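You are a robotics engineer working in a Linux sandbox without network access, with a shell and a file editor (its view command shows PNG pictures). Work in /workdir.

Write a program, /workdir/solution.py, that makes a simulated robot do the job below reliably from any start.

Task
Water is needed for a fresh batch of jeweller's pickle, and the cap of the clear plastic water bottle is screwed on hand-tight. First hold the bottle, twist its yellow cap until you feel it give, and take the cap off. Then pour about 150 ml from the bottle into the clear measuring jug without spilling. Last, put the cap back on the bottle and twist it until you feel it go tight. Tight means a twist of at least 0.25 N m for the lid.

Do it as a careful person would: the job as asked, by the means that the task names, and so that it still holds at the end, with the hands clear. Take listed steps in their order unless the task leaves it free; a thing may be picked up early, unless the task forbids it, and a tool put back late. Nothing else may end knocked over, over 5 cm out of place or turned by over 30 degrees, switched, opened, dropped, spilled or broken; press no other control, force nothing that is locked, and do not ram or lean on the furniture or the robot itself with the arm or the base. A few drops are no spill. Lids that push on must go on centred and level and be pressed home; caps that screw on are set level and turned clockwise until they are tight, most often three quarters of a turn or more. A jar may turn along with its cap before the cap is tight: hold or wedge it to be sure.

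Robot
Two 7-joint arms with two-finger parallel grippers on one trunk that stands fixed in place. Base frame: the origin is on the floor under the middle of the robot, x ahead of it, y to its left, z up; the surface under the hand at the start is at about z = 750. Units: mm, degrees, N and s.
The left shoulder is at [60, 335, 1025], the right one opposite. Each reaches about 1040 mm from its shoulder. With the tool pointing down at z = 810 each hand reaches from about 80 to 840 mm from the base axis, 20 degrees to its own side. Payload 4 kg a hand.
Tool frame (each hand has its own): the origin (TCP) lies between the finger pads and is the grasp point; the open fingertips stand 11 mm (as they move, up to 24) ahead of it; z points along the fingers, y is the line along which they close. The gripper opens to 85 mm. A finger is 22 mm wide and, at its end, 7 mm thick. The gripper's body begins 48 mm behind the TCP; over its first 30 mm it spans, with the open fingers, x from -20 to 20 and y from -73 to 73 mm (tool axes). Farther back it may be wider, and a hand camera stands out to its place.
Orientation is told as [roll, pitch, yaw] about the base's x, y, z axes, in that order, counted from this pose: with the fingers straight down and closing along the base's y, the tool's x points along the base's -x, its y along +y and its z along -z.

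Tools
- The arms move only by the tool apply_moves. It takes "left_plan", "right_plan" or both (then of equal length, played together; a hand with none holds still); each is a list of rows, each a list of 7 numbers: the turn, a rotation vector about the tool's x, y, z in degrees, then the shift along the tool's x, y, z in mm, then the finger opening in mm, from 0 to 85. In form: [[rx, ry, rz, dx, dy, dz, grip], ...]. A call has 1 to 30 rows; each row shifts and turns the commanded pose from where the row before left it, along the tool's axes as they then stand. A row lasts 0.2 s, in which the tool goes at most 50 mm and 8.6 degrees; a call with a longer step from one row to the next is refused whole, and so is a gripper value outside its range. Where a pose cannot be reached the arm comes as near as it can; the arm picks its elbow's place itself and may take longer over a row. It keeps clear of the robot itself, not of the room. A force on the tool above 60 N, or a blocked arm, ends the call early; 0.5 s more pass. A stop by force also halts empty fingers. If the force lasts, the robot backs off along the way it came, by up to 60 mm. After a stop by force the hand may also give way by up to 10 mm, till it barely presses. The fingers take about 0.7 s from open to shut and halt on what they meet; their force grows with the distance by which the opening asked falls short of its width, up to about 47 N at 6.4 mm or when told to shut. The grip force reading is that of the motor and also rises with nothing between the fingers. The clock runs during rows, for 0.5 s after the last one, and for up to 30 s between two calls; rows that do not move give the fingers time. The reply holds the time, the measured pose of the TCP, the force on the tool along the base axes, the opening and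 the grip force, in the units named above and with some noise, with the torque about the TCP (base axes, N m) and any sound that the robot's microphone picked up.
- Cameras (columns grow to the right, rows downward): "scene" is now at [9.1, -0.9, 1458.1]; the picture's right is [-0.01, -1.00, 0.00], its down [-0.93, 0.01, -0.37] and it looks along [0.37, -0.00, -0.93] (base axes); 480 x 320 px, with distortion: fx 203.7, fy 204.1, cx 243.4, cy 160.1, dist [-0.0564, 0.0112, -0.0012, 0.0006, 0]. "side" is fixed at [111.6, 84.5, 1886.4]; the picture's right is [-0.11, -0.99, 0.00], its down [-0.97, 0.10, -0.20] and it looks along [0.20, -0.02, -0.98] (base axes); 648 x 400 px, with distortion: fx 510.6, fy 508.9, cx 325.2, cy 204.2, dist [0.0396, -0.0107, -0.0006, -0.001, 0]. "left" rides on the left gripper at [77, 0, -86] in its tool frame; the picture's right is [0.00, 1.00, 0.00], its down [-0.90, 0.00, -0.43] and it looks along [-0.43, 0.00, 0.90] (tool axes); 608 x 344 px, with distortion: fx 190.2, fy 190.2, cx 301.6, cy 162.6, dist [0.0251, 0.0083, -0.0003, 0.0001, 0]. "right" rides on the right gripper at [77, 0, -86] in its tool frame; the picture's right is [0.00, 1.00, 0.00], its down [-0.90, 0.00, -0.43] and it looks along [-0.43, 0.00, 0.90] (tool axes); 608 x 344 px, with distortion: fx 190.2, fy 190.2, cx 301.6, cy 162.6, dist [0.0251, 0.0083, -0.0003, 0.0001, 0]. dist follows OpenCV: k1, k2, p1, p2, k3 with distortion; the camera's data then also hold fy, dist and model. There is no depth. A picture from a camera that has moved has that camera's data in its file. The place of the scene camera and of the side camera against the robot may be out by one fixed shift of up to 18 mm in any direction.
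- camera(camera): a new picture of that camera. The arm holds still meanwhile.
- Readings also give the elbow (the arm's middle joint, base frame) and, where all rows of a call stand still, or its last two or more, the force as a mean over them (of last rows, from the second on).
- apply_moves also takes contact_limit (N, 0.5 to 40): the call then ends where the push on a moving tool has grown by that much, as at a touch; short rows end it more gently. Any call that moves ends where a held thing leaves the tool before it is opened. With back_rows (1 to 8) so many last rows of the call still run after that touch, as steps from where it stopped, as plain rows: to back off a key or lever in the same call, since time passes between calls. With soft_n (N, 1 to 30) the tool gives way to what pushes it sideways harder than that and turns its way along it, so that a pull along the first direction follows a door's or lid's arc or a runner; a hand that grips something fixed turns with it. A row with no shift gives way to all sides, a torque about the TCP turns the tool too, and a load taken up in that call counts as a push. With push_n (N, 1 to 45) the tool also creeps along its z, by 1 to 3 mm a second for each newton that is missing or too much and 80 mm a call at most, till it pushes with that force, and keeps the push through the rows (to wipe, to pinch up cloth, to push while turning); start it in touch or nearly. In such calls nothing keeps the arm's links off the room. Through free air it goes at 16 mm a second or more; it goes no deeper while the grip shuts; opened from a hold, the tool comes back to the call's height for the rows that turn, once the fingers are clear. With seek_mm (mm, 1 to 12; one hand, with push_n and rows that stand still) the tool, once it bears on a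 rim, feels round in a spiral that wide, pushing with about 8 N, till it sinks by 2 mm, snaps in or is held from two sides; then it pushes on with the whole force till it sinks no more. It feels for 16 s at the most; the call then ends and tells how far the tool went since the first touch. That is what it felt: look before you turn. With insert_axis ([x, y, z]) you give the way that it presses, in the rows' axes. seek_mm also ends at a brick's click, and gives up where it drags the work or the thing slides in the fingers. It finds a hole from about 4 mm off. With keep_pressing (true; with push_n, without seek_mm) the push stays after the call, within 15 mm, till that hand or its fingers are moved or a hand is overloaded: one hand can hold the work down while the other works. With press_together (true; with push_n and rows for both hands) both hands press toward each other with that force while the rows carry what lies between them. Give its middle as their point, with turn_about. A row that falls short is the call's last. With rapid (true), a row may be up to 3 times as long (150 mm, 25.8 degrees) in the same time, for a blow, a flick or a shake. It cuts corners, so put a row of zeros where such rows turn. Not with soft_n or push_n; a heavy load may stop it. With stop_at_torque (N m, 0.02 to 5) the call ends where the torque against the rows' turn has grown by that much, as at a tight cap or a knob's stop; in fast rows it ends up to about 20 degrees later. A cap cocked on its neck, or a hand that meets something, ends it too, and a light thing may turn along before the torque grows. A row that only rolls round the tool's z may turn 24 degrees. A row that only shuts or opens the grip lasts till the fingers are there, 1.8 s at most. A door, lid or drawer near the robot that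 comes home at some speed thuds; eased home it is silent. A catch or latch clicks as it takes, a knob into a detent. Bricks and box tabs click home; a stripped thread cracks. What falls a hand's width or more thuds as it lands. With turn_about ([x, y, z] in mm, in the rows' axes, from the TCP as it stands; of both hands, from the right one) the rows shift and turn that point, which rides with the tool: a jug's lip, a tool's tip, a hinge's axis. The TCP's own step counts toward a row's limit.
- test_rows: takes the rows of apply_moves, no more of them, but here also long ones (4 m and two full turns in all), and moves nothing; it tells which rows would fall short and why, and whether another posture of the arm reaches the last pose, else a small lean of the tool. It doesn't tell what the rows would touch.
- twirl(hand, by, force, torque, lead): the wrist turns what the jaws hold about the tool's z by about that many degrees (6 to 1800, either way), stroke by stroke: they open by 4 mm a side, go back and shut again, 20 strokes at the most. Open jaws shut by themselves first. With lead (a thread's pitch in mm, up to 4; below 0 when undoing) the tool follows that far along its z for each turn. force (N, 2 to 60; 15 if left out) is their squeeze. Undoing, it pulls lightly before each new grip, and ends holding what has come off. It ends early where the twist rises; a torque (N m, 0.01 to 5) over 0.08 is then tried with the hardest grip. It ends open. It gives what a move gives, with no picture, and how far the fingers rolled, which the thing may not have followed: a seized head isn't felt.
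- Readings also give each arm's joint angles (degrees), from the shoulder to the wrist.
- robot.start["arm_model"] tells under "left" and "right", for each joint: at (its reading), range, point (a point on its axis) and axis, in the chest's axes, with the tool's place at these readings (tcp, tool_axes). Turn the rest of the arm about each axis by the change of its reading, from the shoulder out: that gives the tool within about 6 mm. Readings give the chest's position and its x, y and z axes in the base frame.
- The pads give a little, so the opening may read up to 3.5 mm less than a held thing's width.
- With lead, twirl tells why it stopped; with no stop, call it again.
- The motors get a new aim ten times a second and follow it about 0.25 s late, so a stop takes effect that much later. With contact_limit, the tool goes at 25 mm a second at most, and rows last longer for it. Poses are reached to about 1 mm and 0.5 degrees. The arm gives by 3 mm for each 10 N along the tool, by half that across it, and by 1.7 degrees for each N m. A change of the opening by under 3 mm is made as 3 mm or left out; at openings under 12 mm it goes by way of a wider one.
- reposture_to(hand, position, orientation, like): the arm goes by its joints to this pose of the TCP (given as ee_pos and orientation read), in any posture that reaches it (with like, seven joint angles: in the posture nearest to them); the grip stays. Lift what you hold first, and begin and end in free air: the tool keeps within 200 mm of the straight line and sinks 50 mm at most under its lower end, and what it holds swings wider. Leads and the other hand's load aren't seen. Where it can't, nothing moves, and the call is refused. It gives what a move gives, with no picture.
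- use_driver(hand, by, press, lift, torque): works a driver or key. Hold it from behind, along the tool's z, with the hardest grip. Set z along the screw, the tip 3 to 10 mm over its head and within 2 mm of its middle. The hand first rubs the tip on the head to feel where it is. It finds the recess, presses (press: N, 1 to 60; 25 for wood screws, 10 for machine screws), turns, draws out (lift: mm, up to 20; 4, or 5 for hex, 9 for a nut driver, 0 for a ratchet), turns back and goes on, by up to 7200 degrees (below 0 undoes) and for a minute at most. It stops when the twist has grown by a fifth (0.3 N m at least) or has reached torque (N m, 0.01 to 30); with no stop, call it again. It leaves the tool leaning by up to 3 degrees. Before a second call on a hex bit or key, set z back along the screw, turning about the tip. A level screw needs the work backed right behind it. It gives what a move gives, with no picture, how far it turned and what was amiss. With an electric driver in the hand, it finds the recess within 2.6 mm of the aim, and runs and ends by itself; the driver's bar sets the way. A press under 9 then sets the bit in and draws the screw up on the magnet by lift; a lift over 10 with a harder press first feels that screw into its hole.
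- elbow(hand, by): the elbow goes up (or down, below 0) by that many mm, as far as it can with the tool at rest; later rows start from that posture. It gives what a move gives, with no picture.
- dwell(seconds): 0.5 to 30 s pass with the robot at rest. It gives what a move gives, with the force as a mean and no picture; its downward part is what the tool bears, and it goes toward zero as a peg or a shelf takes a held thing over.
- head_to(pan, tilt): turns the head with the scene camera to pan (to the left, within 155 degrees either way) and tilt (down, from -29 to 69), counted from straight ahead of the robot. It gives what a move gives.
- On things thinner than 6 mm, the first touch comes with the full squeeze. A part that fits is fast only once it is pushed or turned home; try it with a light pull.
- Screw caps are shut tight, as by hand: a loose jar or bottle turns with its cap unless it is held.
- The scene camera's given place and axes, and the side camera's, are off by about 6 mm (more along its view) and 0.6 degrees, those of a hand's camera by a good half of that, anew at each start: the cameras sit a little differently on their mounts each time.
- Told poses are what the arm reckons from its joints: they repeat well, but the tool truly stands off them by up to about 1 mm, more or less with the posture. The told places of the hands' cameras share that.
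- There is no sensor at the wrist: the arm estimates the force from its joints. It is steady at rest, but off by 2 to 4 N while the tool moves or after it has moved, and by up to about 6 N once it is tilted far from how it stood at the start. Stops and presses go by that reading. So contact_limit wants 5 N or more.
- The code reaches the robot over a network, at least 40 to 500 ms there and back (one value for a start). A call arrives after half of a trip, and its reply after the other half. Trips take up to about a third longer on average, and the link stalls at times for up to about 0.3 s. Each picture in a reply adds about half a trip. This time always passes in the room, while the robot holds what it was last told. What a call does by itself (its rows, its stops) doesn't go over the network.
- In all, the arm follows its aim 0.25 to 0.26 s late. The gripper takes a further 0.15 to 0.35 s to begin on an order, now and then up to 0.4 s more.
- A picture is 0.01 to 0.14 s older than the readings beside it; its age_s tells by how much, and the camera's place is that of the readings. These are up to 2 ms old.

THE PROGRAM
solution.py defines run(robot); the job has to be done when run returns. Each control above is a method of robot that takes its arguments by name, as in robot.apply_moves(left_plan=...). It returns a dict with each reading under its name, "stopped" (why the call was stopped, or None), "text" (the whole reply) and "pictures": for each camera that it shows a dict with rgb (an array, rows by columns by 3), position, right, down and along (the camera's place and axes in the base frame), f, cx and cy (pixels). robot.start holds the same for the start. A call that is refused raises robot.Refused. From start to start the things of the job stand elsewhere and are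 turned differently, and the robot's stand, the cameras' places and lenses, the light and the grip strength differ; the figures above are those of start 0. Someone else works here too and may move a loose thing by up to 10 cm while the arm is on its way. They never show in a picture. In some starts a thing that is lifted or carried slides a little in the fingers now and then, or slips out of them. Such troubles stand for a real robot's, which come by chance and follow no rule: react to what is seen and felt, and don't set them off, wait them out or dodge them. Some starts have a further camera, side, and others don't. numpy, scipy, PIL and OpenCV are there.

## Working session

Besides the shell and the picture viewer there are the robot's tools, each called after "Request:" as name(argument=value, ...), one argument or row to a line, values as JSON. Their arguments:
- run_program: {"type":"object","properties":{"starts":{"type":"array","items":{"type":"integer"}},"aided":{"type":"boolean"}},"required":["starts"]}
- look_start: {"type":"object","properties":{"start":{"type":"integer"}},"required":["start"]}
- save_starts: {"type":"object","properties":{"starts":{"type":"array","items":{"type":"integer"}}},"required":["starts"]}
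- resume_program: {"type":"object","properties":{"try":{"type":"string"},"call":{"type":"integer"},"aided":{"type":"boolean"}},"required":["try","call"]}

Start 0 reads:
clock: 0.0
left_ee_pos: [429.6, 456.8, 1141.6]
left_orientation: [0.0, 0.0, 0.1]
left_contact_force: [0.0, 0.0, 0.0]
left_moment: [0.0, 0.0, 0.0]
left_width: 85.1
left_grip_force: 0.2
left_joint angles: [0.6, 10.6, 25.1, 77.9, -4.4, 92.5, -156.1]
left_elbow: [140.0, 335.1, 1438.0]
right_ee_pos: [371.9, -55.7, 1159.8]
right_orientation: [0.0, 0.0, 0.1]
right_contact_force: [0.0, 0.0, 0.0]
right_moment: [0.0, 0.0, 0.0]
right_width: 85.1
right_grip_force: 0.0
right_joint angles: [36.5, 14.4, -6.5, 69.0, 1.6, 96.7, 137.4]
right_elbow: [147.1, -272.1, 1432.2]
chest position: [0.0, -0.0, 1024.8]
chest axes: [[1.0, 0.0004, 0.0], [-0.0004, 1.0, 0.0], [0.0, 0.0, 1.0]]
head pan, tilt: [-0.8, 68.4]
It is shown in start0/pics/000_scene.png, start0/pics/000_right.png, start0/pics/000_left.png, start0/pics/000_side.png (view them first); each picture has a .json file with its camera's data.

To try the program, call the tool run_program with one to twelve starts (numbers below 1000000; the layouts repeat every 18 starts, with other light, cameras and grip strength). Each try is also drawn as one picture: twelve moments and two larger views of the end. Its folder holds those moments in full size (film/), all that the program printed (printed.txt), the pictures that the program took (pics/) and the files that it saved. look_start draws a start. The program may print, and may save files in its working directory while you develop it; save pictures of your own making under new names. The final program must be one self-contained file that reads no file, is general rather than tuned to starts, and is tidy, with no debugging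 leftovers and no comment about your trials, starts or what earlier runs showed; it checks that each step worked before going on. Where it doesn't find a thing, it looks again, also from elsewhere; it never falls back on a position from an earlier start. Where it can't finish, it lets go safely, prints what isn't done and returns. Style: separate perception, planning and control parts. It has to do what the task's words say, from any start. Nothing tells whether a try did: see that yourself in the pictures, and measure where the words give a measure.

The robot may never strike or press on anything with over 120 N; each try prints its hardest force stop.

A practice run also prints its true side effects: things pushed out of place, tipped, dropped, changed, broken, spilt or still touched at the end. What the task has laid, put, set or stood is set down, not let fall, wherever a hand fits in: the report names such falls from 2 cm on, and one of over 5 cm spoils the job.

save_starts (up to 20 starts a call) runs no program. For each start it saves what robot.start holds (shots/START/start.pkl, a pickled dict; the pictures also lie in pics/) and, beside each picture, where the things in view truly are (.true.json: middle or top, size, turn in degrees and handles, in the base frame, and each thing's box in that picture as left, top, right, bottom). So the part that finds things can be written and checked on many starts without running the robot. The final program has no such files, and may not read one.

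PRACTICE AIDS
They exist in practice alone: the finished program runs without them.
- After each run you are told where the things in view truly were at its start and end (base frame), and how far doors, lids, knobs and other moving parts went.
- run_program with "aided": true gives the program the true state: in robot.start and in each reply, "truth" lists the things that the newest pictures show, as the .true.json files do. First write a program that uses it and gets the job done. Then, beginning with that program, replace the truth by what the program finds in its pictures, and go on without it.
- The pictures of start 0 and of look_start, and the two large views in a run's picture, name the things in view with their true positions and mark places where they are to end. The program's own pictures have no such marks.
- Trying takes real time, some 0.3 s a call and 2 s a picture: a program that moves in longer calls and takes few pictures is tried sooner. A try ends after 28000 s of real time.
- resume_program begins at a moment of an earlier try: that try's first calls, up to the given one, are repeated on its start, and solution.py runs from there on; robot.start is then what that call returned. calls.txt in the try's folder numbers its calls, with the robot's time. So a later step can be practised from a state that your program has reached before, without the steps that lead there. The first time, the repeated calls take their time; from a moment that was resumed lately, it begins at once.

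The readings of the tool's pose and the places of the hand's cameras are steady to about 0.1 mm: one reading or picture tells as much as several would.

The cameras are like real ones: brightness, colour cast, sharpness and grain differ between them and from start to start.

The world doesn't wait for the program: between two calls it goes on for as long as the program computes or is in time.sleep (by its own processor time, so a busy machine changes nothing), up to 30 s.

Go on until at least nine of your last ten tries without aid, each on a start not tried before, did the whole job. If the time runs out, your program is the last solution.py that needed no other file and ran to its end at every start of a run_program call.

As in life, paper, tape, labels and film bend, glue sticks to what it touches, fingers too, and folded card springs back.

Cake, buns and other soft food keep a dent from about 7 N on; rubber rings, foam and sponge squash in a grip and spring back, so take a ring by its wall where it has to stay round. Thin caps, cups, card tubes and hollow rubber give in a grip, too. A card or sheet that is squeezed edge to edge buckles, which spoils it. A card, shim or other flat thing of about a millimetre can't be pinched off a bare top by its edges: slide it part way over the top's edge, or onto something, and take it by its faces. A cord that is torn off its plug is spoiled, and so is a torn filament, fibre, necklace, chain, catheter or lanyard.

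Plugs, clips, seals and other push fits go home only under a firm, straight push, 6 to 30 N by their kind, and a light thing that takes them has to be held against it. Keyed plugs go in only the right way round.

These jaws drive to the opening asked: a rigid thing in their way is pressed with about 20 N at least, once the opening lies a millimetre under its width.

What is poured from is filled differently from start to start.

```bash
cd /workdir; ls -laR . | head -50; cat start0/pics/*.json; nproc; free -g; python3 -c "import cv2, numpy, scipy; print(cv2.__version__, numpy.__version__, scipy.__version__)"
```

```text
.:
total 16
drwxr-xr-x  4 agent agent 4096 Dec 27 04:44 .
drwxr-xr-x 22 root  root  4096 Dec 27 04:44 ..
drwxr-xr-x  2 agent agent 4096 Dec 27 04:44 pics
drwxr-xr-x  3 agent agent 4096 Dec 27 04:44 start0

./pics:
total 8
drwxr-xr-x 2 agent agent 4096 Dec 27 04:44 .
drwxr-xr-x 4 agent agent 4096 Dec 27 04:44 ..

./start0:
total 12
drwxr-xr-x 3 agent agent 4096 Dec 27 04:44 .
drwxr-xr-x 4 agent agent 4096 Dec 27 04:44 ..
drwxr-xr-x 2 agent agent 4096 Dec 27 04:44 pics

./start0/pics:
total 1084
drwxr-xr-x 2 agent agent   4096 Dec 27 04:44 .
drwxr-xr-x 3 agent agent   4096 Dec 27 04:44 ..
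-rw-r--r-- 1 agent agent    271 Jan  1  1970 000_left.json
-rw-r--r-- 1 agent agent 242883 Jan  1  1970 000_left.png
-rw-r--r-- 1 agent agent    271 Jan  1  1970 000_right.json
-rw-r--r-- 1 agent agent 257477 Jan  1  1970 000_right.png
-rw-r--r-- 1 agent agent    273 Jan  1  1970 000_scene.json
-rw-r--r-- 1 agent agent 217381 Jan  1  1970 000_scene.png
-rw-r--r-- 1 agent agent    273 Jan  1  1970 000_side.json
-rw-r--r-- 1 agent agent 359121 Jan  1  1970 000_side.png
{"position": [352.8, 457.1, 1228.0], "right": [0.0001, 1.0, 0.0008], "down": [0.9023, -0.0005, 0.4311], "along": [0.4311, 0.0007, -0.9023], "f": 190.2, "cx": 301.6, "cy": 162.6, "fy": 190.2, "dist": [0.0251, 0.0083, -0.0003, 0.0001, 0], "model": "radial", "age_s": 0.124}{"position": [295.6, -56.3, 1245.8], "right": [0.0005, 1.0, 0.0004], "down": [0.9021, -0.0006, 0.4315], "along": [0.4315, 0.0002, -0.9021], "f": 190.2, "cx": 301.6, "cy": 162.6, "fy": 190.2, "dist": [0.0251, 0.0083, -0.0003, 0.0001, 0], "model": "radial", "age_s": 0.117}{"position": [9.1, -0.9, 1458.1], "right": [-0.0128, -0.9999, 0.0], "down": [-0.9297, 0.0119, -0.3682], "along": [0.3682, -0.0047, -0.9298], "f": 203.7, "cx": 243.4, "cy": 160.1, "fy": 204.1, "dist": [-0.0564, 0.0112, -0.0012, 0.0006, 0], "model": "radial", "age_s": 0.126}{"position": [111.6, 84.5, 1886.4], "right": [-0.1061, -0.9944, 0.0], "down": [-0.9745, 0.1039, -0.1988], "along": [0.1977, -0.0211, -0.98], "f": 510.6, "cx": 325.2, "cy": 204.2, "fy": 508.9, "dist": [0.0396, -0.0107, -0.0006, -0.001, 0], "model": "radial", "age_s": 0.137}2
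               total        used        free      shared  buff/cache   available
Mem:               3           0           3           0           0           3
Swap:              0           0           0
4.12.0 2.3.5 1.16.1
```

View /workdir/start0/pics/000_scene.png

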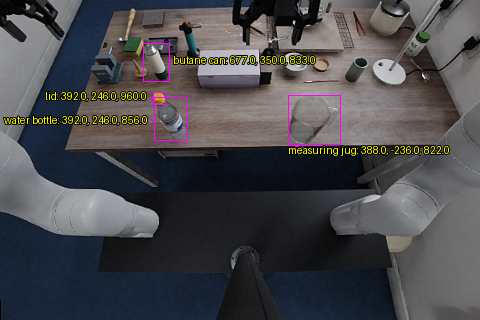

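View /workdir/start0/pics/000_right.png

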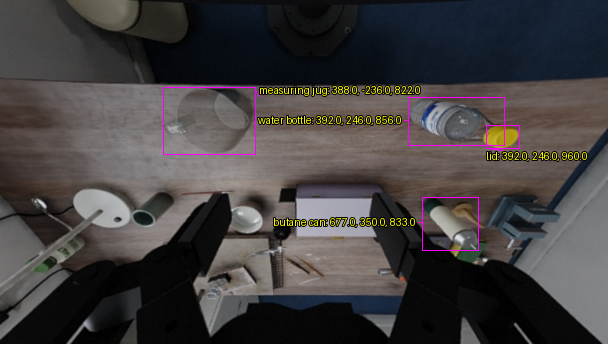

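View /workdir/start0/pics/000_left.png

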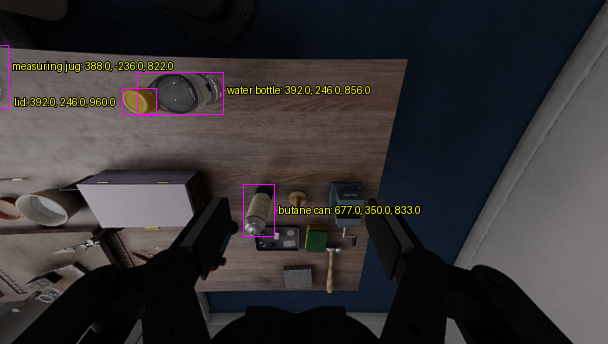

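View /workdir/start0/pics/000_side.png

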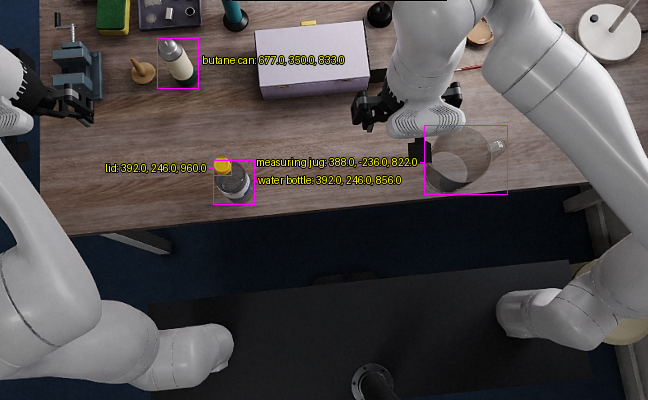

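Request:
save_starts(
  starts=[0,1,2,3,4,5,6,7,8,9,10,11,12,13,14,15,16,17],
)

```text
shots/0: start.pkl, pics/000_scene.true.json, pics/000_right.true.json, pics/000_left.true.json, pics/000_side.true.json
shots/1: start.pkl, pics/000_scene.true.json, pics/000_right.true.json, pics/000_left.true.json, pics/000_side.true.json
shots/2: start.pkl, pics/000_scene.true.json, pics/000_right.true.json, pics/000_left.true.json, pics/000_side.true.json
shots/3: start.pkl, pics/000_scene.true.json, pics/000_right.true.json, pics/000_left.true.json, pics/000_side.true.json
shots/4: start.pkl, pics/000_scene.true.json, pics/000_right.true.json, pics/000_left.true.json, pics/000_side.true.json
shots/5: start.pkl, pics/000_scene.true.json, pics/000_right.true.json, pics/000_left.true.json, pics/000_side.true.json
shots/6: start.pkl, pics/000_scene.true.json, pics/000_right.true.json, pics/000_left.true.json, pics/000_side.true.json
shots/7: start.pkl, pics/000_scene.true.json, pics/000_right.true.json, pics/000_left.true.json, pics/000_side.true.json
shots/8: start.pkl, pics/000_scene.true.json, pics/000_right.true.json, pics/000_left.true.json, pics/000_side.true.json
shots/9: start.pkl, pics/000_scene.true.json, pics/000_right.true.json, pics/000_left.true.json, pics/000_side.true.json
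shots/10: start.pkl, pics/000_scene.true.json, pics/000_right.true.json, pics/000_left.true.json, pics/000_side.true.json
shots/11: start.pkl, pics/000_scene.true.json, pics/000_right.true.json, pics/000_left.true.json, pics/000_side.true.json
shots/12: start.pkl, pics/000_scene.true.json, pics/000_right.true.json, pics/000_left.true.json, pics/000_side.true.json
shots/13: start.pkl, pics/000_scene.true.json, pics/000_right.true.json, pics/000_left.true.json, pics/000_side.true.json
shots/14: start.pkl, pics/000_scene.true.json, pics/000_right.true.json, pics/000_left.true.json, pics/000_side.true.json
shots/15: start.pkl, pics/000_scene.true.json, pics/000_right.true.json, pics/000_left.true.json, pics/000_side.true.json
shots/16: start.pkl, pics/000_scene.true.json, pics/000_right.true.json, pics/000_left.true.json, pics/000_side.true.json
shots/17: start.pkl, pics/000_scene.true.json, pics/000_right.true.json, pics/000_left.true.json, pics/000_side.true.json
```

```bash
cd /workdir; ls shots/0 shots/0/pics; cat shots/0/pics/000_scene.true.json; echo; python3 -c "
import pickle, numpy as np
d=pickle.load(open('shots/0/start.pkl','rb'))
for k,v in d.items():
    if k=='pictures':
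        for c,p in v.items(): print(c,{a:(b.shape if hasattr(b,'shape') else b) for a,b in p.items()})
    else: print(repr(k),':',v)
"
```

```text
shots/0:
pics
start.pkl

shots/0/pics:
000_left.json
000_left.png
000_left.true.json
000_right.json
000_right.png
000_right.true.json
000_scene.json
000_scene.png
000_scene.true.json
000_side.json
000_side.png
000_side.true.json
{"time_s": 0.0, "things": [{"name": "water bottle", "centre": [392.0, 246.0, 856.0], "size": [64.0, 64.0, 213.0], "yaw": 14.0, "tilt": 0, "foot_top_z": [750.0, 963.0], "box": [154, 97, 187, 140]}, {"name": "measuring jug", "centre": [388.0, -236.0, 822.0], "size": [173.0, 120.0, 145.0], "yaw": -81.0, "tilt": 0, "foot_top_z": [750.0, 895.0], "handles": [[401.0, -316.0, 830.0]], "box": [288, 95, 340, 144]}, {"name": "lid", "centre": [392.0, 246.0, 960.0], "size": [32.0, 32.0, 13.0], "yaw": 14.0, "tilt": 0, "foot_top_z": [953.0, 966.0], "box": [153, 92, 165, 104]}, {"name": "butane can", "centre": [677.0, 350.0, 833.0], "size": [52.0, 52.0, 166.0], "yaw": 90.0, "tilt": 0, "foot_top_z": [750.0, 916.0], "box": [143, 43, 169, 81]}]}
'stopped' : None
'text' : clock: 0.0
left_ee_pos: [429.6, 456.8, 1141.6]
left_orientation: [0.0, 0.0, 0.1]
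left_contact_force: [0.0, 0.0, 0.0]
left_moment: [0.0, 0.0, 0.0]
left_width: 85.1
left_grip_force: 0.2
left_joint angles: [0.6, 10.6, 25.1, 77.9, -4.4, 92.5, -156.1]
left_elbow: [140.0, 335.1, 1438.0]
right_ee_pos: [371.9, -55.7, 1159.8]
right_orientation: [0.0, 0.0, 0.1]
right_contact_force: [0.0, 0.0, 0.0]
right_moment: [0.0, 0.0, 0.0]
right_width: 85.1
right_grip_force: 0.0
right_joint angles: [36.5, 14.4, -6.5, 69.0, 1.6, 96.7, 137.4]
right_elbow: [147.1, -272.1, 1432.2]
chest position: [0.0, -0.0, 1024.8]
chest axes: [[1.0, 0.0004, 0.0], [-0.0004, 1.0, 0.0], [0.0, 0.0, 1.0]]
head pan, tilt: [-0.8, 68.4]
'clock' : 0.0
'left_ee_pos' : [429.6, 456.8, 1141.6]
'left_orientation' : [0.0, 0.0, 0.1]
'left_contact_force' : [0.0, 0.0, 0.0]
'left_moment' : [0.0, 0.0, 0.0]
'left_width' : 85.1
'left_grip_force' : 0.2
'left_joint angles' : [0.6, 10.6, 25.1, 77.9, -4.4, 92.5, -156.1]
'left_elbow' : [140.0, 335.1, 1438.0]
'right_ee_pos' : [371.9, -55.7, 1159.8]
'right_orientation' : [0.0, 0.0, 0.1]
'right_contact_force' : [0.0, 0.0, 0.0]
'right_moment' : [0.0, 0.0, 0.0]
'right_width' : 85.1
'right_grip_force' : 0.0
'right_joint angles' : [36.5, 14.4, -6.5, 69.0, 1.6, 96.7, 137.4]
'right_elbow' : [147.1, -272.1, 1432.2]
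'chest position' : [0.0, -0.0, 1024.8]
'chest axes' : [[1.0, 0.0004, 0.0], [-0.0004, 1.0, 0.0], [0.0, 0.0, 1.0]]
'head pan, tilt' : [-0.8, 68.4]
scene {'position': (3,), 'right': (3,), 'down': (3,), 'along': (3,), 'f': 203.7, 'cx': 243.4, 'cy': 160.1, 'fy': 204.1, 'dist': (5,), 'model': 'radial', 'age_s': 0.126, 'rgb': (320, 480, 3)}
right {'position': (3,), 'right': (3,), 'down': (3,), 'along': (3,), 'f': 190.2, 'cx': 301.6, 'cy': 162.6, 'fy': 190.2, 'dist': (5,), 'model': 'radial', 'age_s': 0.117, 'rgb': (344, 608, 3)}
left {'position': (3,), 'right': (3,), 'down': (3,), 'along': (3,), 'f': 190.2, 'cx': 301.6, 'cy': 162.6, 'fy': 190.2, 'dist': (5,), 'model': 'radial', 'age_s': 0.124, 'rgb': (344, 608, 3)}
side {'position': (3,), 'right': (3,), 'down': (3,), 'along': (3,), 'f': 510.6, 'cx': 325.2, 'cy': 204.2, 'fy': 508.9, 'dist': (5,), 'model': 'radial', 'age_s': 0.137, 'rgb': (400, 648, 3)}
'arm_model' : {'left': {'at': [0.57, 10.6, 25.05, 77.88, -4.42, 92.49, -156.14], 'range': [[-175.0, 175.0], [-126.0, 126.0], [-175.0, 175.0], [2.0, 145.0], [-175.0, 175.0], [-117.0, 117.0], [-175.0, 175.0]], 'point': [[60.0, 330.0, -128.4], [60.1, 335.4, 0.0], [98.8, 341.4, 206.8], [140.1, 335.2, 413.1], [333.1, 413.8, 421.6], [429.9, 456.5, 426.2], [429.9, 456.5, 258.8]], 'axis': [[0.0, 0.0, -1.0], [0.01, 1.0, 0.0], [0.1839, -0.0018, 0.9829], [-0.4072, 0.91, 0.0779], [0.9133, 0.4049, 0.0434], [-0.4054, 0.9142, 0.0009], [-0.0005, 0.0008, -1.0]], 'slides': [False, False, False, False, False, False, False], 'tcp': [429.8, 456.6, 116.7], 'tool_axes': [[-1.0, -0.0009, 0.0005], [-0.0009, 1.0, 0.0008], [-0.0005, 0.0008, -1.0]]}, 'right': {'at': [36.52, 14.43, -6.53, 68.97, 1.62, 96.68, 137.38], 'range': [[-175.0, 175.0], [-126.0, 126.0], [-175.0, 175.0], [2.0, 145.0], [-175.0, 175.0], [-117.0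, 117.0], [-175.0, 175.0]], 'point': [[60.0, -330.0, -128.4], [63.2, -334.3, 0.0], [109.1, -308.2, 203.7], [146.9, -272.4, 407.7], [294.8, -127.4, 432.1], [372.1, -56.0, 444.5], [372.0, -55.9, 277.0]], 'axis': [[0.0, 0.0, 1.0], [-0.5951, 0.8037, 0.0], [-0.2003, -0.1483, -0.9685], [-0.6797, 0.7329, 0.0284], [-0.7305, -0.673, -0.1164], [-0.6776, 0.7354, 0.0003], [0.0001, -0.0002, 1.0]], 'slides': [False, False, False, False, False, False, False], 'tcp': [371.9, -55.8, 135.0], 'tool_axes': [[-1.0, -0.0006, 0.0001], [-0.0006, 1.0, 0.0002], [-0.0001, 0.0002, -1.0]]}}
```

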